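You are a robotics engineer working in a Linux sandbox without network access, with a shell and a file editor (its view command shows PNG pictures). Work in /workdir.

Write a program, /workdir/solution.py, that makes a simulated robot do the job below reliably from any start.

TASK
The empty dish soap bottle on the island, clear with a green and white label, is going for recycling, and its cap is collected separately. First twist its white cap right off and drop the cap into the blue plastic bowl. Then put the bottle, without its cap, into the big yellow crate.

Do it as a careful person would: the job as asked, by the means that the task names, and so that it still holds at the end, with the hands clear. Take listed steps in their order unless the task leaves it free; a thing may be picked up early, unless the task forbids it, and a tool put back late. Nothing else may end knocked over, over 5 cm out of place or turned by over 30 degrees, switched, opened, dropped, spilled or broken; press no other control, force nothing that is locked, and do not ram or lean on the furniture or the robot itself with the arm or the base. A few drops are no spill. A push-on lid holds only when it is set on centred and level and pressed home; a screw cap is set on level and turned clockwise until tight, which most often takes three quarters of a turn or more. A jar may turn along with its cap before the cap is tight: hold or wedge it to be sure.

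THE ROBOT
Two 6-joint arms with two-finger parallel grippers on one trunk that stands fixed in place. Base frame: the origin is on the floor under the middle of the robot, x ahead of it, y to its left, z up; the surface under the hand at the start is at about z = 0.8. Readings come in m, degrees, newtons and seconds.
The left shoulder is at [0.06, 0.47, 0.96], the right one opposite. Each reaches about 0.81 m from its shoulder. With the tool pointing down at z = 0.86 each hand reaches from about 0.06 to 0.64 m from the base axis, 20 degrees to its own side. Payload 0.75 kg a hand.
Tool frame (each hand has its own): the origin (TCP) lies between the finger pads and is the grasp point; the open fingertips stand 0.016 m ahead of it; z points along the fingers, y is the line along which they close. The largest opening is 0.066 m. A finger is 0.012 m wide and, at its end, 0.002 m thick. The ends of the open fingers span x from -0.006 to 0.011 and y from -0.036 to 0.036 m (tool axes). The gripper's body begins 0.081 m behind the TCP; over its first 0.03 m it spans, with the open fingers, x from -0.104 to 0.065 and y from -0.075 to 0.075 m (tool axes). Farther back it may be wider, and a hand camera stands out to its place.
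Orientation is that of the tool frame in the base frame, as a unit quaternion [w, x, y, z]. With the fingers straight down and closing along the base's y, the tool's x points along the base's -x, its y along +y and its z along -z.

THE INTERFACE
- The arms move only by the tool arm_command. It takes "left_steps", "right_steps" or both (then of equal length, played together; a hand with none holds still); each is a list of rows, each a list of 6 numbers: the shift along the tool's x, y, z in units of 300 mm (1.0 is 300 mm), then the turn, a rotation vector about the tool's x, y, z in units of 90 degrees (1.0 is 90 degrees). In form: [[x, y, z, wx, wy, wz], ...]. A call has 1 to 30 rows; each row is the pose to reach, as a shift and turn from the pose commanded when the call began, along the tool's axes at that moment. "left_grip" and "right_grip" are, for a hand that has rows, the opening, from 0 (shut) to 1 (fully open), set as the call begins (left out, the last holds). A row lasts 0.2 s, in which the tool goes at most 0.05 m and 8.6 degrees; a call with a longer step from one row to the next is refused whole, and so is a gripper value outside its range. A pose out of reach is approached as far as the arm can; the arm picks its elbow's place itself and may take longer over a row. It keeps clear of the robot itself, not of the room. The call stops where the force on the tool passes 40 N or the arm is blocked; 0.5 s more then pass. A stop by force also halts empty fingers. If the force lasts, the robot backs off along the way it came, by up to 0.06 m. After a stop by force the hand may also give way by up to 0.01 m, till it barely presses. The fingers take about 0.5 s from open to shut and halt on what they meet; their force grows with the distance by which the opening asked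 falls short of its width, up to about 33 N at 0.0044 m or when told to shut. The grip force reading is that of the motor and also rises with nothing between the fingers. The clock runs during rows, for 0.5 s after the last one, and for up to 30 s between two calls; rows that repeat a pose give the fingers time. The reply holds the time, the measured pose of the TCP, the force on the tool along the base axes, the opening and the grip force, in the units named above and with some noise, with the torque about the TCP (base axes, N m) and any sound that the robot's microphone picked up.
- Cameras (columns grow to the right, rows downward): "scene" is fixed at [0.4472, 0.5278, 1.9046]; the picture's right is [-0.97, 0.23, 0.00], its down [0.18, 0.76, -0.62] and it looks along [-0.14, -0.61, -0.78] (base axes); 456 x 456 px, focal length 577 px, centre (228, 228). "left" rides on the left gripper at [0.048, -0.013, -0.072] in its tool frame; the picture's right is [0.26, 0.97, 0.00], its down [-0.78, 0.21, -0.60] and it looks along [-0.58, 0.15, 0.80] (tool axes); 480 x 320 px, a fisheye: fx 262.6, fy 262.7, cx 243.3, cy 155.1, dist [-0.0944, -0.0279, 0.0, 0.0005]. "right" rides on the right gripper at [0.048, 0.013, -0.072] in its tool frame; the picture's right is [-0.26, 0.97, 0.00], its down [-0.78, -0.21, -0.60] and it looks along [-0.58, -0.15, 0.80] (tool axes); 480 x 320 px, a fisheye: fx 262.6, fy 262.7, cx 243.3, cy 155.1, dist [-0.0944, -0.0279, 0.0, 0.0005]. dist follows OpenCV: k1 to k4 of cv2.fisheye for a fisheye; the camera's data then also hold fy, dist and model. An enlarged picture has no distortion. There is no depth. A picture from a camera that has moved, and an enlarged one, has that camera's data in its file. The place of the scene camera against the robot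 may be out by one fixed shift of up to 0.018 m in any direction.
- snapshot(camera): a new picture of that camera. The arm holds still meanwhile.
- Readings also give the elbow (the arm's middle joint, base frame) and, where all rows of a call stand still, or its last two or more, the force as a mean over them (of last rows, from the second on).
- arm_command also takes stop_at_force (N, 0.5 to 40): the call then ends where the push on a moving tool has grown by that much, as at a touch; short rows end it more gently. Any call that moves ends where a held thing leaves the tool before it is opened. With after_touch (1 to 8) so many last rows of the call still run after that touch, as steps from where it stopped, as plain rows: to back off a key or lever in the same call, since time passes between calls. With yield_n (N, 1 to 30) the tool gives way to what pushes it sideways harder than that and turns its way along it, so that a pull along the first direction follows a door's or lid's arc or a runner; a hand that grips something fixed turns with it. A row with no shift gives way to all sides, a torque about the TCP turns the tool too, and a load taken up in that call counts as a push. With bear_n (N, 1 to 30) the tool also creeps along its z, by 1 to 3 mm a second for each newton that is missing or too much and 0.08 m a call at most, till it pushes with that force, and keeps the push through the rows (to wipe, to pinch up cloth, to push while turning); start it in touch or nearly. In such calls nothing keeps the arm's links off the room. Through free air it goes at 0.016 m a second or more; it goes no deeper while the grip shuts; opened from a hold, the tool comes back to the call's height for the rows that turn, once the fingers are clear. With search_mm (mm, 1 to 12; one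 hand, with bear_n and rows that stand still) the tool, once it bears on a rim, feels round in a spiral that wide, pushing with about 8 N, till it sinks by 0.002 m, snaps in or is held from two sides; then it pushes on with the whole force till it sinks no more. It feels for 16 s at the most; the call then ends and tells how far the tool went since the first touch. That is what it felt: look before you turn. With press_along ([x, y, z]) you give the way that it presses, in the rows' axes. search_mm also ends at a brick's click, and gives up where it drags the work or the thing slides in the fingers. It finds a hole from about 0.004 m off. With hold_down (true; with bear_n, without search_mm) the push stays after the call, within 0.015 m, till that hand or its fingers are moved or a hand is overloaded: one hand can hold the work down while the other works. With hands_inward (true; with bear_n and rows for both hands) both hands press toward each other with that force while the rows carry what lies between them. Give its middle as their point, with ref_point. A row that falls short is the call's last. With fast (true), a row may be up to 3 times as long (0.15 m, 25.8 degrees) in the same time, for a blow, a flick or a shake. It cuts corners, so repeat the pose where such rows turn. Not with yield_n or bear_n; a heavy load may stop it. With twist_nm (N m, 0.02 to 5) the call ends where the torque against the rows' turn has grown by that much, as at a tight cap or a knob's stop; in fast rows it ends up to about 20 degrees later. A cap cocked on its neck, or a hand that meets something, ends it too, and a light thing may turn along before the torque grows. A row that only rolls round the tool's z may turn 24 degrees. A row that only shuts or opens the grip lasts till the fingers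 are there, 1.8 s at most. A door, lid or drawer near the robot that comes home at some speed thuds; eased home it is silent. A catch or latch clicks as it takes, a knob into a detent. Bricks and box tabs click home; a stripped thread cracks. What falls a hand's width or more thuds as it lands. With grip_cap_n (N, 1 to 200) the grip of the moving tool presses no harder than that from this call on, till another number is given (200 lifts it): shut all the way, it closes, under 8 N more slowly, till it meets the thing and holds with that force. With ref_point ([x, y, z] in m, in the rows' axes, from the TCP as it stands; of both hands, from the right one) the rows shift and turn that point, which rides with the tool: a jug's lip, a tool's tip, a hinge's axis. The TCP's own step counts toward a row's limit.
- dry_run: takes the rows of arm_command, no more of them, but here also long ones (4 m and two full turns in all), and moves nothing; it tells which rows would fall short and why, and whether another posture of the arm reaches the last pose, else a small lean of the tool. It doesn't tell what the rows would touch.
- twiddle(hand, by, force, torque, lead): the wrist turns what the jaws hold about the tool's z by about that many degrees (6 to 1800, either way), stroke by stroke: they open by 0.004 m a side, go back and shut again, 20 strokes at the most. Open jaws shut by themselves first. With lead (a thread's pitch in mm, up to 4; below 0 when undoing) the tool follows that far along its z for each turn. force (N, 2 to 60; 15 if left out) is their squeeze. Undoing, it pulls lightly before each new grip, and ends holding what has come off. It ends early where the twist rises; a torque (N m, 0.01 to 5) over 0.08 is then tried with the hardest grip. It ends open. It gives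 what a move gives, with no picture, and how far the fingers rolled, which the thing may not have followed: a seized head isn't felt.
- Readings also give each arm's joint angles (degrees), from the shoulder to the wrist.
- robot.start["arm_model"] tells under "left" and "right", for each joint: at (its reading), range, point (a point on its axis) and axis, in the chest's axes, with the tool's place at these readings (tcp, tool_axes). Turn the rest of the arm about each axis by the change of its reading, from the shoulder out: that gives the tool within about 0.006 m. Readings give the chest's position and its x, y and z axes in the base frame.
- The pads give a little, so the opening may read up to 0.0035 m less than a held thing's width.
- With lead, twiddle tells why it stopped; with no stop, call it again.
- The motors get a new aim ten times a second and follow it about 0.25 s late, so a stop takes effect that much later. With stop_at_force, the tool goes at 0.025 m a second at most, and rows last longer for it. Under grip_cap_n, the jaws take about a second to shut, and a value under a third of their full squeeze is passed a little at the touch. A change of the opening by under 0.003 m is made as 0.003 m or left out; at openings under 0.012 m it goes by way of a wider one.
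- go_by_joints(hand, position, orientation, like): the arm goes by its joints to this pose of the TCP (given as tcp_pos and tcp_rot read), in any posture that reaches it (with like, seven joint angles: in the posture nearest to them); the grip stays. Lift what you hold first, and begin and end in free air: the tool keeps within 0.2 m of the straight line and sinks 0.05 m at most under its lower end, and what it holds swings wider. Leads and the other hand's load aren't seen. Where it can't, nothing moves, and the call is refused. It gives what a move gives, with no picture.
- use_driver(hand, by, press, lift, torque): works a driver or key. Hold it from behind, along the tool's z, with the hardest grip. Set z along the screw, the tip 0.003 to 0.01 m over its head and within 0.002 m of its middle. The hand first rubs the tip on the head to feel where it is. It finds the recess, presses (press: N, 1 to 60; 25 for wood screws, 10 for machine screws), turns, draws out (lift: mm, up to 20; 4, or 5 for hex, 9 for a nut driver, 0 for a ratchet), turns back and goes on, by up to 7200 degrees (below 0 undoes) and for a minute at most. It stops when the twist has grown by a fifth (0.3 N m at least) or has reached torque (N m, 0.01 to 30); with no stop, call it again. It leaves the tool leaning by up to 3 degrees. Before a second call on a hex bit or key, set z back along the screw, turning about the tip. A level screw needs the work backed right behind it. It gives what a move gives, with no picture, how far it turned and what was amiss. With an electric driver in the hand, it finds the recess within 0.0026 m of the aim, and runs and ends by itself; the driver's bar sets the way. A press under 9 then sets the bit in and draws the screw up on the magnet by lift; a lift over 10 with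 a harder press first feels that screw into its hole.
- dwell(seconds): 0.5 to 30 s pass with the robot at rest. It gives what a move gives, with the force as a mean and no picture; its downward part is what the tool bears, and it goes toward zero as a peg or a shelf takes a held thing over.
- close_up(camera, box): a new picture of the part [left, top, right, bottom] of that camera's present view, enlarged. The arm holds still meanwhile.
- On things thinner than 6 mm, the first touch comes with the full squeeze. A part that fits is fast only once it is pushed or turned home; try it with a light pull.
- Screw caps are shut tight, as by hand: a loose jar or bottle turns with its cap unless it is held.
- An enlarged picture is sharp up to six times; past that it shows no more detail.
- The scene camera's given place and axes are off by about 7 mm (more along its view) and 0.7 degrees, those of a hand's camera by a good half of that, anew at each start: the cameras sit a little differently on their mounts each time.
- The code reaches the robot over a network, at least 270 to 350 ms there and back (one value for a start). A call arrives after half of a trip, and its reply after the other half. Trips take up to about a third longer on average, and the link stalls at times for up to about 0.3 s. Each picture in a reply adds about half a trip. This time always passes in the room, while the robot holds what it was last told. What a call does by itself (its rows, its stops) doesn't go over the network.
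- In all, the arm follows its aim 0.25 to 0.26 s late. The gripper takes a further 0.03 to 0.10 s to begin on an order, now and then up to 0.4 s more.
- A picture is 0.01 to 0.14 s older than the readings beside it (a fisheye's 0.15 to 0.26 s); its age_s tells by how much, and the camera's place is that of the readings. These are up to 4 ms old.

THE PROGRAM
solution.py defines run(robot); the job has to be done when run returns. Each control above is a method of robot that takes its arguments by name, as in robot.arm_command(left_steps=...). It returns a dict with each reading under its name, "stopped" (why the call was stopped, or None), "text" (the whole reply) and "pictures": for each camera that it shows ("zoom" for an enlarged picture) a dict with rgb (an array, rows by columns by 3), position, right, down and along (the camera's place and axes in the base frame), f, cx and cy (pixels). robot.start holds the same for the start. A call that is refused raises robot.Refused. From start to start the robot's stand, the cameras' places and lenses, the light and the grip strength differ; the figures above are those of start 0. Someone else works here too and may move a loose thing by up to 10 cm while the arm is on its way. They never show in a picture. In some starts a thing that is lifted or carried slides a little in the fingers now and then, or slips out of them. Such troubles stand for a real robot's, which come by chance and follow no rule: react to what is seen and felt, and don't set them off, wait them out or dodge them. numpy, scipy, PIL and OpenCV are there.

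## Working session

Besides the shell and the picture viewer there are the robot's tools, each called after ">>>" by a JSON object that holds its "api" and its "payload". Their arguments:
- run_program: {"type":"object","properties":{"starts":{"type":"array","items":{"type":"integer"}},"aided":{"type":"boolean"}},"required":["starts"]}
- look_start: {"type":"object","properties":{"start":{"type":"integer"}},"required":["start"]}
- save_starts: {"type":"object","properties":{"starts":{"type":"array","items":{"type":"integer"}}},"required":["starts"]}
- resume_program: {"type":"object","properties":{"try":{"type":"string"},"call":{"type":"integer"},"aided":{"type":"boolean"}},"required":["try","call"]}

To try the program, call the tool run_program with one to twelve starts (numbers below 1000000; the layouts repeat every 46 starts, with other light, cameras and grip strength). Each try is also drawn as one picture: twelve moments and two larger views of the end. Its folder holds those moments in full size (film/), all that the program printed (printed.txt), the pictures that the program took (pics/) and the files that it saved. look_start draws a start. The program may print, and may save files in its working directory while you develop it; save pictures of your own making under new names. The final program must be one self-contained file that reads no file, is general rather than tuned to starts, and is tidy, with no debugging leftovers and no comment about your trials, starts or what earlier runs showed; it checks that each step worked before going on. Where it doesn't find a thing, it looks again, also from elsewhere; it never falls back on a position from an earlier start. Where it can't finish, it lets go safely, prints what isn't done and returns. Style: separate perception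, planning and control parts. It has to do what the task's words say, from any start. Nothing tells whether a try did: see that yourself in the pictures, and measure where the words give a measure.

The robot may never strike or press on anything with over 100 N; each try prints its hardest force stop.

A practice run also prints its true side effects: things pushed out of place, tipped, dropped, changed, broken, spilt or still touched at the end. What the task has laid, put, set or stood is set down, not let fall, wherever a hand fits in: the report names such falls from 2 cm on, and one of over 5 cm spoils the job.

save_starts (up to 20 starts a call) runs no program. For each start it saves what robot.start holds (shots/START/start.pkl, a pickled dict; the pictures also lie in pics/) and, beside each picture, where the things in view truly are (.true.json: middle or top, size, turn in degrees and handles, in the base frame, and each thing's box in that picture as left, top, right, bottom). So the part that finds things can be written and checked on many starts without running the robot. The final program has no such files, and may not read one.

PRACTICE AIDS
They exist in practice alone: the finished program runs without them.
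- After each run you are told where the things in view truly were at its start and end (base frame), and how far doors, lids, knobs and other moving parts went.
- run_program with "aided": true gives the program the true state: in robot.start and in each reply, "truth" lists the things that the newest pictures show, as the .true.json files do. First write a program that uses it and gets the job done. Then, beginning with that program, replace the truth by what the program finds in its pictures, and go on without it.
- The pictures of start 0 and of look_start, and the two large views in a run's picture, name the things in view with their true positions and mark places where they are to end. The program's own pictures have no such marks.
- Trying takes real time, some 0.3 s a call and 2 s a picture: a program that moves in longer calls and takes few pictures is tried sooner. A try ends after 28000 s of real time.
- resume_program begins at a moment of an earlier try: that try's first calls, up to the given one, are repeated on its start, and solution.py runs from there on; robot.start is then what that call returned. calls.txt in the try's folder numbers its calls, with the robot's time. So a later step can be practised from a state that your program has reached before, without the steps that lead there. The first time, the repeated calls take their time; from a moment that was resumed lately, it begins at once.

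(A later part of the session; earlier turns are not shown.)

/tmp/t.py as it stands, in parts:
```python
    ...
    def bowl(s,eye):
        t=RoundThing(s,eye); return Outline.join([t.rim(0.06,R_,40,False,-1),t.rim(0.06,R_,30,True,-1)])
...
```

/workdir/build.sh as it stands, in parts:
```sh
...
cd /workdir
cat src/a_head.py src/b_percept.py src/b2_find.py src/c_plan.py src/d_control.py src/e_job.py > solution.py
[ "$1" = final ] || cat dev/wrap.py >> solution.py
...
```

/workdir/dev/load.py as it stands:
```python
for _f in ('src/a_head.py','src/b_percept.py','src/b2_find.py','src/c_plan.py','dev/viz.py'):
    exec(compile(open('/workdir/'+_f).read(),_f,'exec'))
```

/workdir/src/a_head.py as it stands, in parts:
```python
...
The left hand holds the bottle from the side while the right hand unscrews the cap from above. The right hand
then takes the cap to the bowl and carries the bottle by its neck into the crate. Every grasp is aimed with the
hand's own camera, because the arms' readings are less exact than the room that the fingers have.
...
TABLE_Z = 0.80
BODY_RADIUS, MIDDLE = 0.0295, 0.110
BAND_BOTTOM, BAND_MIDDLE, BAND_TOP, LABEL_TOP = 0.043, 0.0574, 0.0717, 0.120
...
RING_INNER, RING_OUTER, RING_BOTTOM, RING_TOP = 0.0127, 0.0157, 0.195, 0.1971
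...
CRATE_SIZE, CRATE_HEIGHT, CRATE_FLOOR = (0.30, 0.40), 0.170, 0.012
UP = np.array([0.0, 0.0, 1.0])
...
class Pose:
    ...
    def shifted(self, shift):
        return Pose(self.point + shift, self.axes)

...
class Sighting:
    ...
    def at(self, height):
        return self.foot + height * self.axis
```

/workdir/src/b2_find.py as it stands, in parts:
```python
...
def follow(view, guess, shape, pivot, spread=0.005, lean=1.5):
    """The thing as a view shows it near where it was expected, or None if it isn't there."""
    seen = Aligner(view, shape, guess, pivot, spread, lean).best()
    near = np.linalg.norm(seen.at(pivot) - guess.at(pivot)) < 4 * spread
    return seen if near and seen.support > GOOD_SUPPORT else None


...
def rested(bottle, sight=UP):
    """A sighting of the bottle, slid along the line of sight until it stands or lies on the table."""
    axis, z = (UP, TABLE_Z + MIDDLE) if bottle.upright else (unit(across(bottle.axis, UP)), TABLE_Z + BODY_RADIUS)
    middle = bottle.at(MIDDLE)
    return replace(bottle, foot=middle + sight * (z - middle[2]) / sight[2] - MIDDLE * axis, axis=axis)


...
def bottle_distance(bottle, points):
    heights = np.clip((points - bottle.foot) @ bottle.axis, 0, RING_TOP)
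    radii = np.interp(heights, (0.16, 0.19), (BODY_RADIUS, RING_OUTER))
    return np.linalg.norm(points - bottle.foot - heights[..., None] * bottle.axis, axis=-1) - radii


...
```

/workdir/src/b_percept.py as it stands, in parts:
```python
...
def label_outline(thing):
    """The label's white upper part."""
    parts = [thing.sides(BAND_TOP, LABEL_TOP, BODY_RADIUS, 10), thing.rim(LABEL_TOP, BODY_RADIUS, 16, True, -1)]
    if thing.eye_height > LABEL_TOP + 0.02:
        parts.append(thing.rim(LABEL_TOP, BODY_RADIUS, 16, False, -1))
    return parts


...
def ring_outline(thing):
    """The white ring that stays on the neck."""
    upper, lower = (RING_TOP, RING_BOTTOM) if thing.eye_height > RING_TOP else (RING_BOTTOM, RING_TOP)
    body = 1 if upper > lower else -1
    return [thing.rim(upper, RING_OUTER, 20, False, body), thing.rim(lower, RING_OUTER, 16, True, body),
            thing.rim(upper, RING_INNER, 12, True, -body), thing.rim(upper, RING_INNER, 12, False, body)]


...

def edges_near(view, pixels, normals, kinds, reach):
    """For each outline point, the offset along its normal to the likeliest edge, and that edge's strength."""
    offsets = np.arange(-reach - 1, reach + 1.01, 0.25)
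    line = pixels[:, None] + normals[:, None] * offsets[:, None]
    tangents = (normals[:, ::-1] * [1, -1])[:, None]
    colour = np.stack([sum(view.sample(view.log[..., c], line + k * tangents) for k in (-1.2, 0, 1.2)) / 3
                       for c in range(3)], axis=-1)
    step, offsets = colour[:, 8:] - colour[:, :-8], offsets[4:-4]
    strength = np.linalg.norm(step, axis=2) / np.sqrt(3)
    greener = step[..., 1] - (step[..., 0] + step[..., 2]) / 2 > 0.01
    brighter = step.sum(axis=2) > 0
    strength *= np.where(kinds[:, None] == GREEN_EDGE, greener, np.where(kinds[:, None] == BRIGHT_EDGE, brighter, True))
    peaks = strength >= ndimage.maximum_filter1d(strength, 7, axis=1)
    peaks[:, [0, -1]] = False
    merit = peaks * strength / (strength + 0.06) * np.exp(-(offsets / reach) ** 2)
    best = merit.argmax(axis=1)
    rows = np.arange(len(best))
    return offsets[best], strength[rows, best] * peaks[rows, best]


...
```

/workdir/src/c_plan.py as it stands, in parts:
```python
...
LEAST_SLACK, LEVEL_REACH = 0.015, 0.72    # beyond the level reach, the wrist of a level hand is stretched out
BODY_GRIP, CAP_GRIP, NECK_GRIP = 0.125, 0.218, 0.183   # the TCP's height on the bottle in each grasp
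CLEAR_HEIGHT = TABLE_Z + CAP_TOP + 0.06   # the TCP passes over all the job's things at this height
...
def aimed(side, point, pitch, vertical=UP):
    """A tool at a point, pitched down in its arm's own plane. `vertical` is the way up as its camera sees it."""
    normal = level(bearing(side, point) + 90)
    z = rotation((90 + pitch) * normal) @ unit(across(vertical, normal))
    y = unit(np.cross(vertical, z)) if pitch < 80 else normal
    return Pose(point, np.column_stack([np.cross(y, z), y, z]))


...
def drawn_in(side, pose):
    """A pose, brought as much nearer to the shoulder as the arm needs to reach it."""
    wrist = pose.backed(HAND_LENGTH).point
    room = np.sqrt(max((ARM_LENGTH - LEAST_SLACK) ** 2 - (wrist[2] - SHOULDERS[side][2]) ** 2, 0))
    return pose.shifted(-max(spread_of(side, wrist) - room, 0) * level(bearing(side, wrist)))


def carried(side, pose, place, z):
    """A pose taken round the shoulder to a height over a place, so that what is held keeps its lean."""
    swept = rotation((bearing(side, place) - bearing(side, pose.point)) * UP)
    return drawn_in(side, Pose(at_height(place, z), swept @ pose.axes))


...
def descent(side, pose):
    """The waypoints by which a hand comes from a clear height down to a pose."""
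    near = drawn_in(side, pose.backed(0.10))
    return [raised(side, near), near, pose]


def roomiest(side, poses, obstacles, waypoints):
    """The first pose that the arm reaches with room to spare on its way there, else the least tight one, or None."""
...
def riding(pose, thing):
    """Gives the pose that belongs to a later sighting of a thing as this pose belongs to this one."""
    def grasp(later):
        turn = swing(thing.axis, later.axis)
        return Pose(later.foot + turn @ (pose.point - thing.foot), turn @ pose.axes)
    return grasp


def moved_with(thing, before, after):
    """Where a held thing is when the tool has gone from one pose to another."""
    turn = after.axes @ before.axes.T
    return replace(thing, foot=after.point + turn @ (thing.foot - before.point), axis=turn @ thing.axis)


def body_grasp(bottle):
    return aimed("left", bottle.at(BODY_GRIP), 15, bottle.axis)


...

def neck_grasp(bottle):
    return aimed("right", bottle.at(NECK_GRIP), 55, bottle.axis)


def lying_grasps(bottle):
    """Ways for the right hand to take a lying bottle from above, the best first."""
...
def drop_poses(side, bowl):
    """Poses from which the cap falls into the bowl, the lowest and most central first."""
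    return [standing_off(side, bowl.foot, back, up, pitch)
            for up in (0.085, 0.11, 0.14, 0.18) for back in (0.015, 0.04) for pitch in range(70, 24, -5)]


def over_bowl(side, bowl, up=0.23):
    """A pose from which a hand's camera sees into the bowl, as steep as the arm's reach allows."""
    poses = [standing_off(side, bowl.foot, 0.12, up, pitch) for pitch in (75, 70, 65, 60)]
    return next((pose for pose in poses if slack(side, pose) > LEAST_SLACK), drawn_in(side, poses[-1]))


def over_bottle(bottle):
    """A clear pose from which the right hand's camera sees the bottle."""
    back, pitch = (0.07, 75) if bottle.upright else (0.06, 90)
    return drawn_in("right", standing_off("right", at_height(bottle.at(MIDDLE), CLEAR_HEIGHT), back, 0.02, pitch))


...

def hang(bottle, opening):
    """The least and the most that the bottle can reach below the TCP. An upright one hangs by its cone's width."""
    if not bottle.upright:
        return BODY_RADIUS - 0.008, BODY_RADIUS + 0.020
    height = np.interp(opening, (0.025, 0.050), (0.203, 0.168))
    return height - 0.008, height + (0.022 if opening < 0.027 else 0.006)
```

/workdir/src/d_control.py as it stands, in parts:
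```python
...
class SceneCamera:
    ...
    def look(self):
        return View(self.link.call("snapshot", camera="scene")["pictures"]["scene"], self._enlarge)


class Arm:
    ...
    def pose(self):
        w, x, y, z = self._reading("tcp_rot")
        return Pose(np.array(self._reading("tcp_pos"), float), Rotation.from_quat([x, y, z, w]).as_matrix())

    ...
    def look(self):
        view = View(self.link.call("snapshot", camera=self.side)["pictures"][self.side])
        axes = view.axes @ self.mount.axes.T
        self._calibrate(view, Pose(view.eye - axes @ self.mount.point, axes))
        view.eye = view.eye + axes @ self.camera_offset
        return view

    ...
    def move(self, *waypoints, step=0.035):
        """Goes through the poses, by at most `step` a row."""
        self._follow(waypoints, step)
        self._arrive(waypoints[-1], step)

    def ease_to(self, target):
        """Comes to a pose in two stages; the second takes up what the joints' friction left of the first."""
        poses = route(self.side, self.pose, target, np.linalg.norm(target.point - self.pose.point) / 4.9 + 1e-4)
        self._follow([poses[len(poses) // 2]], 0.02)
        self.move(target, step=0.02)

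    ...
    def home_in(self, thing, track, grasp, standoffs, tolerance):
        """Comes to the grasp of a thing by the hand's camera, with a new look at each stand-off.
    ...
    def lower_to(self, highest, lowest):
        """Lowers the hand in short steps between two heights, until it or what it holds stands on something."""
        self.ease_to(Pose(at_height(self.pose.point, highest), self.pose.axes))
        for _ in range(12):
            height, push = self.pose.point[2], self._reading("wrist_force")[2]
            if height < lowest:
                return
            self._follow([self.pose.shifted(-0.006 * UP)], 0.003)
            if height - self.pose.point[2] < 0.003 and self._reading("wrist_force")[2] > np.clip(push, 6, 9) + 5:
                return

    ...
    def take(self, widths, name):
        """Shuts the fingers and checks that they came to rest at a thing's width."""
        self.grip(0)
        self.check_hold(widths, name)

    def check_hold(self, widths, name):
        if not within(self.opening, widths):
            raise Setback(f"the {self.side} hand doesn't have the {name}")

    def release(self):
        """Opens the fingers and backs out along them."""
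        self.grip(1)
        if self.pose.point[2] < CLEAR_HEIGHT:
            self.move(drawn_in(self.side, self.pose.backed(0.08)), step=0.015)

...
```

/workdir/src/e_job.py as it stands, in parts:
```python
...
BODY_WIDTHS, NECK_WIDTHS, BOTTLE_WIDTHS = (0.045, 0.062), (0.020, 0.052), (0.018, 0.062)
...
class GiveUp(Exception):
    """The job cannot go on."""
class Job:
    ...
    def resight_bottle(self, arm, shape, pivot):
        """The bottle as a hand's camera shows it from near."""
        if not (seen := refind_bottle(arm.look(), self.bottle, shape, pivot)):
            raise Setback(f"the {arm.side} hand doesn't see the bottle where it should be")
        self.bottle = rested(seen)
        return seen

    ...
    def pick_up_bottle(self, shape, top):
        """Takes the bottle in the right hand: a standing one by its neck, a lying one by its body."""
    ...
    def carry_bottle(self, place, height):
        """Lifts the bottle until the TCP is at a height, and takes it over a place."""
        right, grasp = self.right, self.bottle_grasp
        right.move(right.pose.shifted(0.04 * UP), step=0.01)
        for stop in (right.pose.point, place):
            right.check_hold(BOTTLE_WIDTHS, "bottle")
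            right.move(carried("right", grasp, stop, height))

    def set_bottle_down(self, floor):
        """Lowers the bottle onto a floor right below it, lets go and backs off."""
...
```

```bash
cd /workdir && cat src/e_job.py; cat dev/wrap.py; cat dev/x_drop.py
```

```text
# ------------------------------------------------------------------------------------------------- the job

BODY_WIDTHS, NECK_WIDTHS, BOTTLE_WIDTHS = (0.045, 0.062), (0.020, 0.052), (0.018, 0.062)
CAP_WIDTHS, LOOSE_CAP_WIDTHS = (0.026, 0.036), (0.010, 0.037)
STROKE, THREAD_LEAD = 160.0, 0.004        # how far the wrist rolls to either side; the cap's rise in a turn
ATTEMPTS = 5


class GiveUp(Exception):
    """The job cannot go on."""


class Job:
    """The job's steps. Each begins with a look at how things stand, so it can be begun again after a setback."""

    def __init__(self, robot):
        link = Link(robot)
        self.scene = SceneCamera(link)
        self.left, self.right = Arm(link, "left"), Arm(link, "right")
        self.bottle = self.bowl = self.crate = None   # where each was last seen
        self.cap_turned = False
        self.cap_arm = None                           # the arm that took the freed cap
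        self.bottle_grasp = None                      # where the right hand took the bottle that it carries

    # Looking for things

    def views(self):
        """Ever more thorough looks: the fixed camera's, the same with the arms out of its way, then the hands'."""
        yield self.scene.look()
        self.right.park()
        self.left.park()
        yield self.scene.look()
        for arm in (self.right, self.left):
            views = []
            for pose in vantages(arm.side):
                arm.move(pose)
                views.append(arm.look())
            arm.park()
            yield from views

    def search(self, find, name):
        for view in self.views():
            if found := find(view):
                return found
        raise GiveUp(f"the {name} is nowhere to be seen")

    def resight_bottle(self, arm, shape, pivot):
        """The bottle as a hand's camera shows it from near."""
        if not (seen := refind_bottle(arm.look(), self.bottle, shape, pivot)):
            raise Setback(f"the {arm.side} hand doesn't see the bottle where it should be")
        self.bottle = rested(seen)
        return seen

    # Twisting the cap off

    def remove_cap(self):
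        if self.cap_in_hand():
            return
        self.bowl, self.crate = self.search(find_bowl, "bowl"), self.search(find_crate, "crate")
        self.bottle = self.search(find_bottle, "bottle")
        if self.cap_turned and not self.bottle.capped:
            return
        if not self.bottle.upright:
            raise GiveUp("the bottle lies on its side")
        seen = self.face_bottle()
        if workroom(self.bottle.foot) < 0:
            self.bring_within_reach()
            seen = self.face_bottle()
        held = self.hold_bottle(seen)
        self.grasp_cap()
        self.unscrew(held)
        self.left.release()
        self.left.park()

    def face_bottle(self):
        """Brings the left hand before the bottle and returns the bottle as that hand sees it."""
        foot = self.bottle.foot
        self.left.move(standing_off("left", foot, 0.22, 0.33, 65), standing_off("left", foot, 0.18, 0.23, 48))
        return self.resight_bottle(self.left, capped_bottle, BODY_GRIP)

    def bring_within_reach(self):
        """Stands the bottle where both hands reach it."""
        self.left.park()
        self.pick_up_bottle(capped_bottle, cap_outline)
        self.carry_bottle(work_place(self.bowl, self.crate), self.bottle_grasp.point[2] + 0.04)
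        self.set_bottle_down(TABLE_Z)
        self.right.park()

    def hold_bottle(self, seen):
        """Takes the bottle's body in the left hand and returns the bottle as that hand sees it."""
        left, track = self.left, partial(follow, shape=capped_bottle, pivot=BODY_GRIP)
        left.swing_to(body_grasp(seen).backed(0.12))
        if not (seen := track(left.look(), seen, spread=0.008, lean=2.5)):
            raise Setback("the bottle isn't where it was")
        seen = left.home_in(seen, track, body_grasp, (0.075, 0.04), (0.008, 0.003, 0.005))
        left.take(BODY_WIDTHS, "bottle")
        self.bottle = rested(seen)
        return seen

    def grasp_cap(self):
        right, track = self.right, partial(follow, shape=capped_bottle, pivot=CAP_TOP)
        right.move(drawn_in("right", standing_off("right", self.bottle.at(CAP_GRIP), 0.04, 0.08, 90)))
        seen = self.resight_bottle(right, capped_bottle, CAP_TOP)
        right.home_in(seen, track, cap_grasp, (0.04,), (0.003, 0.004, 0.0035))
        right.take(CAP_WIDTHS, "cap")

    def unscrew(self, held):
        """Turns the cap anticlockwise, stroke by stroke, until it lifts off, and takes it clear of the bottle."""
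        right = self.right
        turned_before, self.cap_turned = self.cap_turned, True
        right.roll(-STROKE, THREAD_LEAD * STROKE / 360)
        strokes = 0
        while not ((strokes or turned_before) and self.cap_lifts(held)):
            if (strokes := strokes + 1) > 4:
                raise Setback("the cap doesn't come off")
            right.grip(0.66)
            right.roll(2 * STROKE, pace=23)
            right.take(CAP_WIDTHS, "cap")
            right.roll(-2 * STROKE, THREAD_LEAD * 2 * STROKE / 360)
        self.cap_arm = right
        right.move(right.pose.backed(0.02), step=0.007)
        right.move(standing_off("right", right.pose.point, 0.04, 0.025, 90).rolled(-STROKE), step=0.02)
        right.roll(STROKE, pace=20)

    def cap_lifts(self, held):
        """Pulls the cap lightly and tells whether it rose without the bottle; if not, the hand goes back."""
        def heights():
            label = follow(self.left.look(), held, label_outline, LABEL_TOP)
            return np.array([self.right.pose.point[2], self.left.pose.point[2], label.at(LABEL_TOP)[2] if label else np.nan])

        start, before = self.right.pose, heights()
        self.right.move(start.backed(0.012), step=0.004)
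        cap_rise, hand_rise, label_rise = heights() - before
        if cap_rise - (hand_rise if np.isnan(label_rise) else label_rise) > 0.005:
            return True
        self.right.move(start, step=0.004)
        return False

    # Dropping the cap into the bowl

    def cap_in_hand(self):
        return self.cap_arm is not None and within(self.cap_arm.opening, LOOSE_CAP_WIDTHS)

    def bin_cap(self):
        self.bowl = self.search(find_bowl, "bowl")
        if not self.cap_in_hand():
            self.bottle = self.search(find_bottle, "bottle")
            cap = self.search(self.find_fallen_cap, "cap")
            if self.bowl.contains(cap.foot):
                return
            self.pick_up_cap(cap)
        arm = self.cap_arm
        self.bring_over_bowl(arm)
        self.cap_arm = None
        arm.grip(1)
        arm.move(over_bowl(arm.side, self.bowl))
        if not find_cap_in_bowl(arm.look()):
            raise Setback("the cap isn't to be seen in the bowl")
        if arm is self.left:
            arm.park()
        else:
            arm.move(raised(arm.side, arm.pose))

    def bring_over_bowl(self, arm):
        """Carries the cap to just over the bowl's middle, following the bowl with the hand's camera."""
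        side, above = arm.side, over_bowl(arm.side, self.bowl)
        arm.move(raised(side, arm.pose), raised(side, above), above)
        aim = None
        for _ in range(4):
            arm.check_hold(LOOSE_CAP_WIDTHS, "cap")
            view = arm.look()
            view.hide(arm.pose.backed(-0.008).point, 0.022)
            if not (seen := find_bowl(view)):
                raise Setback("the bowl isn't where it was")
            if aim and np.linalg.norm(seen.foot - self.bowl.foot) < 0.03:
                return
            self.bowl = seen
            aim = roomiest(side, drop_poses(side, seen), [partial(bottle_distance, self.bottle)], lambda end: [arm.pose, end])
            if not aim:
                raise GiveUp("the hand doesn't get over the bowl")
            arm.ease_to(aim)
        raise Setback("the hand didn't come to rest over the bowl")

    def find_fallen_cap(self, view):
        return find_cap_in_bowl(view)

    def pick_up_cap(self, cap):
        raise GiveUp("todo")

    # Putting the bottle into the crate

    def crate_bottle(self):
        right = self.right
        self.bottle, self.crate = self.search(find_bottle, "bottle"), self.search(find_crate, "crate")
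        if not self.crate.contains(self.bottle.at(MIDDLE)):
            self.pick_up_bottle(open_bottle, ring_outline)
            height = TABLE_Z + CRATE_HEIGHT + (0.25 if self.bottle.upright else 0.14)
            self.carry_bottle(self.crate.foot, height)
            seen = find_crate(self.scene.look())
            if seen and np.linalg.norm(seen.foot - self.crate.foot) > 0.04:
                self.crate = seen
                right.move(carried("right", self.bottle_grasp, seen.foot, height))
            self.set_bottle_down(TABLE_Z + CRATE_FLOOR)
            right.move(raised("right", right.pose), over_bottle(self.bottle))
            self.resight_bottle(right, open_bottle, MIDDLE)
            if not self.crate.contains(self.bottle.at(MIDDLE)):
                raise Setback("the bottle isn't in the crate")
        right.park()

    def pick_up_bottle(self, shape, top):
        """Takes the bottle in the right hand: a standing one by its neck, a lying one by its body."""
        right = self.right
        right.move(over_bottle(self.bottle))
        if self.bottle.upright:
            seen, grasp = self.resight_bottle(right, shape, RING_TOP), neck_grasp
            seen = right.home_in(seen, partial(follow, shape=top, pivot=RING_TOP), grasp, (0.08, 0.04), (0.005, 0.004, 0.005))
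            right.take(NECK_WIDTHS, "bottle")
        else:
            raise GiveUp("todo")
        self.bottle, self.bottle_grasp = seen, grasp(seen)

    def carry_bottle(self, place, height):
        """Lifts the bottle until the TCP is at a height, and takes it over a place."""
        right, grasp = self.right, self.bottle_grasp
        right.move(right.pose.shifted(0.04 * UP), step=0.01)
        for stop in (right.pose.point, place):
            right.check_hold(BOTTLE_WIDTHS, "bottle")
            right.move(carried("right", grasp, stop, height))

    def set_bottle_down(self, floor):
        """Lowers the bottle onto a floor right below it, lets go and backs off."""
        right = self.right
        right.check_hold(BOTTLE_WIDTHS, "bottle")
        least, most = hang(self.bottle, right.opening)
        right.lower_to(floor + most + 0.004, floor + least + 0.004)
        self.bottle, self.bottle_grasp = rested(moved_with(self.bottle, self.bottle_grasp, right.pose)), None
        right.release()

    # Setbacks

    def insist(self, step):
        for _ in range(ATTEMPTS):
            try:
                return step()
            except Setback as setback:
                print(f"Setback: {setback}.")
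                self.clear_hands()
        raise GiveUp("there were too many setbacks")

    def clear_hands(self):
        """Puts a carried bottle back, lets go of all but a freed cap, and parks both arms."""
        if self.bottle_grasp:
            with suppress(Setback):
                self.carry_bottle(self.bottle_grasp.point, self.right.pose.point[2])
                self.set_bottle_down(TABLE_Z)
            self.bottle_grasp = None
        for arm in (self.right, self.left):
            if not (arm is self.cap_arm and self.cap_in_hand()):
                with suppress(Setback):
                    arm.release()
            with suppress(Setback):
                arm.park()

    def let_go(self):
        """Lays a cap that is still held down where the bowl was last seen, and clears the hands."""
        if self.cap_in_hand():
            arm = self.cap_arm
            with suppress(Setback):
                arm.park()
                above = over_bowl(arm.side, self.bowl)
                arm.move(raised(arm.side, above), above)
                arm.lower_to(TABLE_Z + 0.045, TABLE_Z + 0.025)
        self.cap_arm = None
        self.clear_hands()


def run(robot):
    job = Job(robot)
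    steps = {"twisting the cap off": job.remove_cap,
             "dropping the cap into the bowl": job.bin_cap,
             "putting the bottle into the crate": job.crate_bottle}
    for done, step in enumerate(steps.values()):
        try:
            job.insist(step)
        except GiveUp as reason:
            job.let_go()
            print(f"Stopped, because {reason}. Not done: {', '.join(list(steps)[done:])}.")
            return
    print("The cap is in the bowl and the bottle is in the crate.")

# dev-only recording
import pickle, traceback, time
np.set_printoptions(suppress=True,linewidth=200,precision=4)
_LOG=[]; _NOTES=[]
def note(*a):
    if len(a)==3 and a[0]=='     T' and not a[2]: return
    _NOTES.append(f"[{sum(1 for e in _LOG if e[0]!='fit')}] "+' '.join(str(x) for x in a))
class _Rec:
    def __init__(s,r):
        s._r=r; s.start=r.start; s.Refused=r.Refused
        if 'left' not in s.start.get('pictures',{}) or 'right' not in s.start['pictures']:
            s.start=dict(s.start,pictures={c:r.snapshot(camera=c)['pictures'][c] for c in ('left','right')})
    def __getattr__(s,n):
        def f(**k):
            try: o=getattr(s._r,n)(**k)
            except Exception as e:
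                note(n,'REFUSED',e); raise
            _LOG.append((n,k,o))
            if 'left_tcp_pos' in o:
                for h in ('left','right'):
                    if h+'_steps' in k or k.get('hand')==h:
                        head=o['text'].split('t: ')[0].strip().replace('\n',' ')
                        extra=[l for l in o['text'].split('\n') if not l.startswith(('t:','left_','right_','chest','left joints','right joints'))]
                        note(n[:4],h[0],f"t={o['t']}",'n',len(k.get(h+'_steps',[])),{a:b for a,b in k.items() if not a.endswith('steps') and a not in ('hand','position','orientation','like')} or '',o[h+'_tcp_pos'],'F',o[h+'_wrist_force'],'Mz',o[h+'_moment'][2],'w',o[h+'_gripper_width'],o[h+'_grip_force'],'q',[round(v) for i,v in enumerate(o[h+'_joint angles']) if i!=2],(o['stopped'] or '')[:150],' | '.join(l for l in extra if not l.startswith(('stopped','stops so far')))[:200])
            if 'truth' in o and n in ('snapshot','close_up'):
                note('     T',k.get('camera'),'; '.join(f"{t['name'].split()[-1]} {t['centre']} {t.get('tilt')}" for t in o['truth'] if any(w in t['name'] for w in ('soap','blue','bowl','crate')) and _changed(t)))
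            return o
        return f
_SEEN={}
def _changed(t):
    old=_SEEN.get(t['name']); new=np.r_[t['centre'],(t.get('tilt') or 0)/1000]
    if old is None or np.abs(old-new).max()>0.0015: _SEEN[t['name']]=new; return True
    return False
_best=Aligner.best
def _b(self,*a,**k):
    s=_best(self,*a,**k); v=self.view
    nm=getattr(self.shape,'__name__','shape')
    note('   fit',nm,'at',s.at(self.pivot),'moved',np.round((s.at(self.pivot)-self.guess.at(self.pivot))*1000,1),'axis',np.round(np.degrees(s.axis[:2]),1),f'sup {s.support:.2f}',('tool '+str(np.round(v.tool.local(s.at(self.pivot))*1000,1))) if hasattr(v,'tool') else '')
    _LOG.append(('fit',dict(shape=nm,guess=(self.guess.foot,self.guess.axis),pivot=self.pivot,spread=self.spread,lean=self.lean,eye=v.eye,call=[i for i,e in enumerate(_LOG) if e[0]!='fit' and any(p['rgb'] is v.rgb for p in e[2].get('pictures',{}).values())]),dict(foot=s.foot,axis=s.axis,support=s.support,px=v.project(Outline.join(self.shape(RoundThing(s,v.eye,(v.eye-s.foot)@s.axis))).points))))
    return s
Aligner.best=_b
_look=Arm.look
def _l(self):
    v=_look(self); ax=v.axes@self.mount.axes.T; v.tool=Pose(v.eye-ax@(self.mount.point+self.camera_offset),ax); return v
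Arm.look=_l
def _noting(name):
    f=globals()[name]
    def g(*a,**k):
        r=f(*a,**k); note('   '+name,None if r is None else (r.foot[:2],round(getattr(r,'turn',0)),getattr(r,'axis',''),getattr(r,'capped',''))); return r
    globals()[name]=g
for _n in ('find_bowl','find_crate','find_loose_cap','find_bottle'): _noting(_n)
_print=print
def print(*a): note('PRINT',*a); _print(*a)
_run=run
def run(robot):
    try: _run(_Rec(robot))
    finally:
        pickle.dump((robot.start,_LOG),open('log.pkl','wb')); open('notes.txt','w').write('\n'.join(_NOTES)+'\n')

def _experiment(robot):
    job=Job(robot); R=job.right
    rng=np.random.default_rng(int(robot.start['pictures']['scene']['f']*7))
    job.remove_cap()
    b=job.bottle.foot
    def pictures(names):
        R.park(); job.link_dwell=R.link.call('dwell',seconds=2)
        v=job.scene.look()
        T=[t for t in _LOG[-1][2]['truth'] if t['name'] in names]
        print('truth',[(t['name'],t['centre'],t.get('tilt')) for t in T])
        for t in T: v.closer(np.array(t['centre']),0.17)
        for pose in vantages('right')[1:]:
            R.move(pose); R.look()
        for t in T:
            R.move(drawn_in('right',standing_off('right',at_height(t['centre'],CLEAR_HEIGHT),0.06,0.02,90))); R.look()
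    # the cap falls between the bottle and the bowl
    R.move(drawn_in('right',aimed('right',at_height(b+[rng.uniform(0.0,0.1),0.075,0],1.07),65)))
    R.grip(1); job.cap_arm=None
    pictures(['dish soap bottle cap'])
    job.pick_up_bottle(open_bottle,ring_outline)
    R.move(R.pose.shifted(0.04*UP),step=0.01)
    R.move(aimed('right',at_height(b+[0.03,-0.04,0],1.07),float(rng.choice([35,72]))).rolled(rng.uniform(-20,20)))
    R.grip(1); R.move(drawn_in('right',R.pose.backed(0.05)))
    pictures(['dish soap bottle'])
_run=_experiment
```

```bash
cd /workdir && cp -r src src_v2 && python3 - <<'EOF'
import re
def sub(path, old, new):
    s=open(path).read()
    assert s.count(old)==1, (path, old, s.count(old))
    open(path,'w').write(s.replace(old,new))

sub('src/a_head.py','carries the bottle by its neck into the crate','carries the bottle by its body into the crate')
sub('src/b_percept.py','''def edges_near(''','''def upper_bottle(thing):
    """What a hand that takes the bottle from above keeps in view."""
    return label_outline(thing) + ring_outline(thing)


def edges_near(''')
sub('src/c_plan.py',"BODY_GRIP, CAP_GRIP, NECK_GRIP = 0.125, 0.218, 0.183   # the TCP's height on the bottle in each grasp",
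 "HOLD_GRIP, CAP_GRIP, CARRY_GRIP = 0.125, 0.218, 0.140   # the TCP's height on the bottle in each grasp")
sub('src/c_plan.py','''def body_grasp(bottle):
    return aimed("left", bottle.at(BODY_GRIP), 15, bottle.axis)''','''def holding_grasp(bottle):
    return aimed("left", bottle.at(HOLD_GRIP), 15, bottle.axis)''')
sub('src/c_plan.py','''def neck_grasp(bottle):
    return aimed("right", bottle.at(NECK_GRIP), 55, bottle.axis)''','''def carrying_grasp(bottle):
    return aimed("right", bottle.at(CARRY_GRIP), 52, bottle.axis)''')
s=open('src/c_plan.py').read()
i=s.index('def hang(')
s=s[:i]+'''def hang(bottle, tool):
    """How far a held bottle reaches below the TCP."""
    return tool.point[2] - min(bottle.foot[2], bottle.at(SHOULDER_HEIGHT)[2]) + BODY_RADIUS * np.hypot(*bottle.axis[:2])

'''
open('src/c_plan.py','w').write(s)
sub('src/a_head.py','BODY_RADIUS, MIDDLE = 0.0295, 0.110','BODY_RADIUS, MIDDLE, BODY_TOP = 0.0295, 0.110, 0.160')
sub('src/c_plan.py','SHOULDER_HEIGHT','BODY_TOP')
sub('src/b2_find.py','np.interp(heights, (0.16, 0.19),','np.interp(heights, (BODY_TOP, RING_BOTTOM),')
sub('src/c_plan.py','''def over_bowl(''','''def lifted(side, pose):
    """The pose through which a hand comes to a low pose, and leaves it."""
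    return drawn_in(side, pose.shifted(0.08 * UP))


def over_bowl(''')
s=open('src/e_job.py').read()
s=s.replace('BODY_GRIP','HOLD_GRIP').replace('body_grasp','holding_grasp')
open('src/e_job.py','w').write(s)
sub('src/e_job.py','BODY_WIDTHS, NECK_WIDTHS, BOTTLE_WIDTHS = (0.045, 0.062), (0.020, 0.052), (0.018, 0.062)','BODY_WIDTHS, BOTTLE_WIDTHS = (0.045, 0.062), (0.015, 0.062)')
sub('src/e_job.py','''            aim = roomiest(side, drop_poses(side, seen), [partial(bottle_distance, self.bottle)], lambda end: [arm.pose, end])
            if not aim:
                raise GiveUp("the hand doesn't get over the bowl")
            arm.ease_to(aim)''','''            aim = roomiest(side, drop_poses(side, seen), [partial(bottle_distance, self.bottle)],
                           lambda end: [arm.pose, lifted(side, end), end])
            if not aim:
                raise GiveUp("the hand doesn't get over the bowl")
            arm.move(lifted(side, aim))
            arm.ease_to(aim)''')
sub('src/e_job.py','arm.move(over_bowl(arm.side, self.bowl))\n        if not find','arm.move(lifted(arm.side, arm.pose), over_bowl(arm.side, self.bowl))\n        if not find')
s=open('src/e_job.py').read()
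i=s.index('    def pick_up_bottle('); j=s.index('    def carry_bottle(')
s=s[:i]+'''    def pick_up_bottle(self, shape):
        """Takes the bottle's body in the right hand."""
        right = self.right
        right.move(over_bottle(self.bottle))
        seen = self.resight_bottle(right, shape, LABEL_TOP)
        if seen.upright:
            grasp, shape = carrying_grasp, upper_bottle
        elif pose := roomiest("right", lying_grasps(self.bottle), [self.bowl.distance, self.crate.distance],
                              partial(descent, "right")):
            grasp = riding(pose, self.bottle)
            right.move(descent("right", pose)[0])
        else:
            raise GiveUp("the hand has no room to take the bottle")
        track = partial(follow, shape=shape, pivot=LABEL_TOP)
        seen = right.home_in(seen, track, grasp, (0.08, 0.04), (0.005, 0.003, 0.005))
        right.take(BODY_WIDTHS, "bottle")
        self.bottle, self.bottle_grasp = seen, grasp(seen)

'''+s[j:]
i=s.index('    def set_bottle_down('); j=s.index('    # Setbacks')
s=s[:i]+'''    def set_bottle_down(self, floor):
        """Lowers the bottle onto a floor right below it, allowing for a slide in the fingers, and lets go."""
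        right, grasp = self.right, self.bottle_grasp
        right.move(carried("right", grasp, right.pose.point, floor + hang(self.bottle, grasp) + SLIDE))
        right.check_hold(BOTTLE_WIDTHS, "bottle")
        held, expected = right.pose, moved_with(self.bottle, grasp, right.pose)
        seen = follow(right.look(), expected, upper_bottle if expected.upright else open_bottle, LABEL_TOP, 0.012, 5.0)
        standing = floor + hang(seen or expected, held)
        right.lower_to(standing + (0.012 if seen else SLIDE), standing - 0.004)
        self.bottle, self.bottle_grasp = rested(moved_with(seen or expected, held, right.pose)), None
        right.release()

'''+s[j:]
s=s.replace('self.pick_up_bottle(capped_bottle, cap_outline)','self.pick_up_bottle(capped_bottle)').replace('self.pick_up_bottle(open_bottle, ring_outline)','self.pick_up_bottle(open_bottle)')
s=s.replace('ATTEMPTS = 5','SLIDE = 0.075                             # how far the bottle can slide in the fingers before they lose it\nATTEMPTS = 5')
s=s.replace('height = TABLE_Z + CRATE_HEIGHT + (0.25 if self.bottle.upright else 0.14)','height = TABLE_Z + CRATE_HEIGHT + hang(self.bottle, self.bottle_grasp) + SLIDE')
open('src/e_job.py','w').write(s)
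sub('src/d_control.py','for _ in range(12):','for _ in range(int((highest - lowest) / 0.004) + 4):')
EOF
./build.sh && cat dev/n.sh dev/show.py dev/sum.py dev/tr.py
```

```text
#!/bin/bash
# n.sh RUN [from] [to] : notes of a run
sed 's/ Mz [-0-9.]*//; s/arm_ //; s/: the force on the tool passed its limit//; s/ (the readings are from after the stop)//; s/out of reach, approached as far as the arm can/OOR/' /workdir/runs/$1*/notes.txt | awk -F'[][]' -v a=${2:-0} -v b=${3:-9999} '$2>=a && $2<=b' | cut -c1-${W:-200}
# show.py RUN first last [cols] : pictures of a run with the fits drawn in
import sys
exec(open('/workdir/dev/load.py').read())
start,L=pickle.load(open(glob.glob(f'/workdir/runs/{sys.argv[1]}*/log.pkl')[0],'rb'))
lo,hi=int(sys.argv[2]),int(sys.argv[3]); cols=int(sys.argv[4]) if len(sys.argv)>4 else 4
ims=[];n=0
for i,(name,k,o) in enumerate(L):
    if name=='fit': continue
    n+=1
    if lo<=n<=hi:
        for c,p in o.get('pictures',{}).items():
            fits=[e[2] for e in L if e[0]=='fit' and i in e[1]['call']]
            im=p['rgb'].copy()
            for f,col in zip(sorted(fits,key=lambda f:-f['support']),[(255,0,0),(0,0,255)]):
                for q in f['px']:
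                    if np.all(np.abs(q)<3000): cv2.circle(im,tuple(np.round((q-0.5)*16).astype(int)),9,col,-1,cv2.LINE_AA,4)
            if im.shape[0]>320: im=cv2.resize(im,(im.shape[1]*320//im.shape[0],320),interpolation=cv2.INTER_AREA)
            t=f"{n} {k.get('camera')} "+' '.join(f"{f['support']:.2f}" for f in fits)
            cv2.putText(im,t,(3,14),0,0.5,(0,0,0),3); cv2.putText(im,t,(3,14),0,0.5,(255,255,0),1); ims.append(im)
sheet(ims,cols)
# sum.py PREFIX : one line per run with the things worth a look
import sys,glob,pickle,re,numpy as np
for d in sorted(glob.glob(f'/workdir/runs/{sys.argv[1]}*'),key=lambda d:(d.split('_')[0],int(d.split('start')[1]))):
    try: s,L=pickle.load(open(d+'/log.pkl','rb'))
    except Exception as e: print(d,'no log'); continue
    C=[e for e in L if e[0]!='fit']; F=[e for e in L if e[0]=='fit']
    out=[d.split('/')[-1],f'{len(C)}c']
    out.append('minsup '+','.join(f"{k['shape'][:4]}{o['support']:.2f}" for _,k,o in sorted(F,key=lambda e:e[2]['support'])[:3]))
    stops=[(i+1,o['stopped'][:70]) for i,(n,k,o) in enumerate(C) if o.get('stopped')]
    oor=[i+1 for i,(n,k,o) in enumerate(C) if 'out of reach' in o['text']]
    heard=[(i+1,l[:30]) for i,(n,k,o) in enumerate(C) for l in o['text'].split('\n') if l.startswith('heard')]
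    w=[]
    for n,k,o in C:
        if 'right_gripper_width' in o and o['right_grip_force']>15:
            x=round(o['right_gripper_width']*1000)
            if not w or abs(w[-1]-x)>1: w.append(x)
    out.append(f'w{w}')
    F=max(np.linalg.norm(o[h+'_wrist_force']) for n,k,o in C if 'left_tcp_pos' in o for h in ('left','right'))
    out.append(f'F{F:.0f}')
    if stops: out.append(f'STOP{stops}')
    if oor: out.append(f'OOR{oor}')
    if heard: out.append(str([h[0] for h in heard]))
    first={}
    for i,(n,k,o) in enumerate([(0,0,s)]+C):
        for t in o.get('truth',[]):
            p=np.array(t['centre']); f=first.setdefault(t['name'],[p,False])
            if 'soap' not in t['name'] and 'half' not in t['name'] and np.linalg.norm(p-f[0])>0.004 and not f[1]:
                f[1]=True; out.append(f"MOVED {t['name']}@{i} {np.round(p-f[0],3)}")
    print(' '.join(out))
# tr.py PREFIX : how the true places of the task's things changed
import sys,glob,pickle,numpy as np
for d in sorted(glob.glob(f'/workdir/runs/{sys.argv[1]}*'),key=lambda d:(d.split('_')[0],int(d.split('start')[1]))):
    try: s,L=pickle.load(open(d+'/log.pkl','rb'))
    except Exception as e: continue
    C=[e for e in L if e[0]!='fit']; last={}; out=[]
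    for i,(n,k,o) in enumerate([(0,0,s)]+C):
        for t in o.get('truth',[]):
            if not any(w in t['name'] for w in ('soap',)): continue
            p=np.array(t['centre']); nm=t['name'].split()[-1]
            if nm not in last or np.linalg.norm(p-last[nm])>0.012:
                last[nm]=p; out.append(f"{nm[:3]}@{i}{np.round(p,2).tolist()}")
    print(d.split('/')[-1],' '.join(out))
```

>>> {"api": "run_program", "payload": {"starts": [9,19,21], "aided": true}}

```text
start 9: the program ran to its end; ended at 136 s after 90 calls; force stops 0; side effects: none; picture: runs/017_start9/film.png
truly, at the start (base frame, m): dish soap bottle middle [0.37, -0.05, 0.906], turned -90.0 degrees; recycling crate middle [0.4, -0.4, 0.885], turned -90.0 degrees; dish soap bottle cap middle [0.37, -0.05, 1.008], turned -90.0 degrees; coffee mill crank middle [0.642, 0.378, 0.95], turned to 0.0 degrees (shut 0.0, open 360.0)
truly, at the end (base frame, m): dish soap bottle middle [0.412, -0.407, 0.919], turned -129.0 degrees; recycling crate middle [0.4, -0.4, 0.885], turned -90.0 degrees; orange half middle [0.605, -0.455, 0.824], turned -90.0 degrees; orange half middle [0.605, -0.54, 0.824], turned -90.0 degrees
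truly, parts that move: coffee mill crank turns from 0 (shut) to 360 (open) degrees: 0 at the start, 0 to 0 on the way, 0 at the end; juicer arm turns from -70 (shut) to 0 (open) degrees: -70 at the start, -70 to -70 on the way, -70 at the end; juicer reamer turns from 0 (shut) to 360 (open) degrees: -0 at the start, -0 to -0 on the way, -0 at the end; blender speed dial turns from 0 (shut) to 100 (open) degrees: 0 at the start, 0 to 0 on the way, 0 at the end; blender rotor turns from 0 (shut) to 360 (open) degrees: 0 at the start, 0 to 0 on the way, 0 at the end
The cap is in the bowl and the bottle is in the crate.

start 19: the program ran to its end; ended at 139 s after 89 calls; force stops 0; side effects: none; picture: runs/017_start19/film.png
truly, at the start (base frame, m): dish soap bottle middle [0.37, -0.1, 0.906], turned -90.0 degrees; recycling crate middle [0.4, -0.45, 0.885], turned -90.0 degrees; dish soap bottle cap middle [0.37, -0.1, 1.008], turned -90.0 degrees; coffee mill crank middle [0.642, 0.327, 0.95], turned to 0.0 degrees (shut 0.0, open 360.0)
truly, at the end (base frame, m): dish soap bottle middle [0.435, -0.442, 0.919], turned -136.0 degrees; recycling crate middle [0.4, -0.45, 0.885], turned -90.0 degrees; coffee mill crank middle [0.642, 0.327, 0.95], turned to 0.0 degrees (shut 0.0, open 360.0); orange half middle [0.605, -0.505, 0.824], turned -90.0 degrees; squeezed orange peel middle [0.585, -0.365, 0.816], turned -90.0 degrees
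truly, parts that move: coffee mill crank turns from 0 (shut) to 360 (open) degrees: 0 at the start, 0 to 0 on the way, 0 at the end; juicer arm turns from -70 (shut) to 0 (open) degrees: -70 at the start, -70 to -70 on the way, -70 at the end; juicer reamer turns from 0 (shut) to 360 (open) degrees: -0 at the start, -0 to -0 on the way, -0 at the end; blender speed dial turns from 0 (shut) to 100 (open) degrees: 0 at the start, 0 to 0 on the way, 0 at the end; blender rotor turns from 0 (shut) to 360 (open) degrees: 0 at the start, 0 to 0 on the way, 0 at the end
The cap is in the bowl and the bottle is in the crate.

start 21: the program ran to its end; ended at 138 s after 87 calls; force stops 0; side effects: none; picture: runs/017_start21/film.png
truly, at the start (base frame, m): dish soap bottle middle [0.37, -0.1, 0.906], turned -90.0 degrees; recycling crate middle [0.4, -0.45, 0.885], turned -90.0 degrees; dish soap bottle cap middle [0.37, -0.1, 1.008], turned -90.0 degrees; coffee mill crank middle [0.642, 0.328, 0.95], turned to 0.0 degrees (shut 0.0, open 360.0); squeezed orange peel middle [0.585, -0.365, 0.816], turned -90.0 degrees
truly, at the end (base frame, m): dish soap bottle middle [0.404, -0.462, 0.919], turned -133.0 degrees; recycling crate middle [0.4, -0.45, 0.885], turned -90.0 degrees; coffee mill crank middle [0.642, 0.328, 0.95], turned to 0.0 degrees (shut 0.0, open 360.0); orange half middle [0.605, -0.505, 0.824], turned -90.0 degrees; squeezed orange peel middle [0.585, -0.365, 0.816], turned -90.0 degrees
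truly, parts that move: coffee mill crank turns from 0 (shut) to 360 (open) degrees: 0 at the start, 0 to 0 on the way, 0 at the end; juicer reamer turns from 0 (shut) to 360 (open) degrees: -0 at the start, -0 to -0 on the way, -0 at the end
The cap is in the bowl and the bottle is in the crate.
```

```bash
cd /workdir && python3 dev/sum.py 017 && W=170 dev/n.sh 017_start9 58 90 && python3 dev/show.py 017_start9 64 88 4
```

```text
017_start9 90c minsup uppe0.64,capp0.66,capp0.67 w[30, 55] F31
017_start19 89c minsup uppe0.53,capp0.58,capp0.64 w[30, 28, 52] F28
017_start21 87c minsup uppe0.52,capp0.64,capp0.65 w[30, 54] F30
[59]    fit capped_bottle at [ 0.3679 -0.0497  0.9134] moved [ 1.2 -0.1  3.4] axis [ 0.6 -0.2] sup 0.79 
[59]    fit open_bottle at [ 0.3678 -0.0513  0.9113] moved [ 1.  -1.7  1.3] axis [ 0.  -0.3] sup 0.86 
[59]    find_bottle (array([ 0.3679, -0.0523]), 0, array([0., 0., 1.]), False)
[60]    find_crate (array([ 0.4033, -0.4016]), -6, '', '')
[61] r t=92.2 n 6  [0.3263, -0.1064, 1.1069] F [10.7, 15.5, 7.0] w 0.0657 0.1 q [54, 7, 73, 0, 83, 0]  
[62]    fit open_bottle at [ 0.3809 -0.0363  0.9241] moved [13.  16.   4.1] axis [-5.5 -0.1] sup 0.80 tool [-35.3  -4.  200.1]
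[63] r t=95.1 n 4  [0.3371, -0.0956, 1.0435] F [10.3, 13.9, 3.5] w 0.0657 0.1 q [54, 2, 97, 0, 51, -4]  
[64] r t=96.5 n 3  [0.3471, -0.0803, 1.0128] F [6.4, 8.5, 4.0] w 0.0657 0.1 q [54, 1, 108, 0, 29, -7]  
[65]    fit upper_bottle at [ 0.3726 -0.0407  0.9276] moved [-8.3 -4.4  3.5] axis [-5.7  0.6] sup 0.72 tool [22.2  5.1 95.1]
[66] r t=98.5 n 2  [0.3498, -0.0724, 0.9949] F [-7.3, -11.7, 0.2] w 0.0657 0.2 q [54, 4, 108, 0, 26, -7]  
[67] r t=99.7 n 2  [0.3565, -0.0612, 0.9783] F [-8.8, -11.4, -2.0] w 0.0657 0.0 q [54, 8, 106, 0, 26, -8]  
[68]    fit upper_bottle at [ 0.3692 -0.0405  0.9262] moved [-3.4  0.2 -1.4] axis [-6.8  1.1] sup 0.90 tool [16.1  3.2 55.9]
[69] r t=101.7 n 2  [0.3616, -0.0477, 0.9582] F [-9.5, -10.5, 0.4] w 0.0657 0.0 q [54, 12, 104, 0, 23, -10]  
[70] r t=102.8 n 1  [0.3678, -0.0399, 0.9462] F [-6.5, -12.6, 1.3] w 0.0657 0.1 q [54, 14, 103, 0, 22, -10]  
[71]    fit upper_bottle at [ 0.3666 -0.0409  0.925 ] moved [-2.6 -0.5 -1.2] axis [-7.1  1. ] sup 0.74 tool [15.3  2.4 15.5]
[72] r t=105.3 n 4  [0.3641, -0.0405, 0.945] F [-7.4, -11.6, 0.9] w 0.0657 0.0 q [55, 14, 104, 0, 20, -10]  
[73]    fit upper_bottle at [ 0.3659 -0.0406  0.9254] moved [-0.7  0.3  0.4] axis [-7.1  0.9] sup 0.78 tool [12.2 -0.1 16. ]
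[74] r t=107.9 n 1 {'right_grip': 0.0} [0.3644, -0.0391, 0.9452] F [-6.6, -10.6, 0.7] w 0.0546 32.8 q [55, 14, 104, -1, 20, -9]  
[75] r t=110.3 n 5  [0.3637, -0.0395, 0.9649] F [2.8, 3.6, -6.7] w 0.0546 33.3 q [55, 13, 100, -1, 27, -9]  
[76] r t=112.5 n 7  [0.3586, -0.0465, 1.2057] F [-10.3, -13.7, -13.9] w 0.0546 33.2 q [55, 7, 63, 0, 66, -11]  
[77] r t=116.0 n 13  [0.4082, -0.3996, 1.1813] F [12.0, 2.4, 8.9] w 0.0542 32.3 q [11, -24, 99, 1, 64, -11]  
[78]      T scene bottle [0.408, -0.402, 1.14] 2
[78]    find_crate (array([ 0.3967, -0.3889]), -1, '', '')
[79] r t=118.9 n 5  [0.4067, -0.4026, 1.0416] F [-0.5, -1.2, 6.1] w 0.0542 32.2 q [11, -25, 128, 0, 34, -10]  
[80]      T right bottle [0.409, -0.406, 0.999] 1
[80]    fit upper_bottle at [ 0.4092 -0.4047  1.0205] moved [ 0.5 -0.2 -1.3] axis [-7.3  4.7] sup 0.64 tool [12.3 -0.5 16.7]
[81] r t=121.6 n 3  [0.4069, -0.4022, 0.9965] F [-0.8, 0.8, 7.3] w 0.0539 30.6 q [11, -22, 135, 0, 24, -10]  
[82] r t=122.8 n 2  [0.407, -0.4022, 0.9684] F [-0.5, 1.2, 6.2] w 0.0539 30.4 q [11, -19, 139, 0, 18, -11]  
[83] r t=124.2 n 3  [0.4068, -0.4027, 0.9619] F [0.0, -0.3, 7.7] w 0.0539 30.4 q [11, -19, 140, 0, 16, -10]  
[84] r t=125.7 n 3  [0.4086, -0.4022, 0.9597] F [-0.9, 1.3, 12.2] w 0.0539 30.7 q [11, -18, 140, 0, 15, -10]  
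[85] r t=127.1 n 3  [0.4101, -0.4014, 0.9593] F [-3.3, -0.3, 18.1] w 0.0539 30.6 q [11, -18, 140, 0, 13, -10]  
[86] r t=128.3 n 1 {'right_grip': 1.0} [0.4079, -0.4011, 0.9512] F [0.3, 1.3, 4.2] w 0.0657 0.0 q [11, -17, 141, 1, 13, -11]  
[87] r t=130.3 n 6  [0.3549, -0.4116, 1.0007] F [9.2, 1.6, -3.5] w 0.0657 0.1 q [11, -34, 142, 1, 31, -11]  
[88] r t=132.6 n 7  [0.3407, -0.4189, 1.0995] F [-10.0, -0.4, -8.5] w 0.0657 0.1 q [11, -24, 108, 0, 80, 0]  
[89]      T right bottle [0.412, -0.407, 0.919] 0
[89]    fit open_bottle at [ 0.4241 -0.4108  0.93  ] moved [ 9.3 -6.8 20. ] axis [-4.5  3.8] sup 0.83 tool [-34.1  -6.3 187.1]
[90] r t=135.4 n 4  [0.3197, -0.4664, 1.1593] F [-8.8, 0.1, -10.8] w 0.0657 0.0 q [1, -22, 94, 0, 99, 1]  
[90] PRINT The cap is in the bowl and the bottle is in the crate.
```

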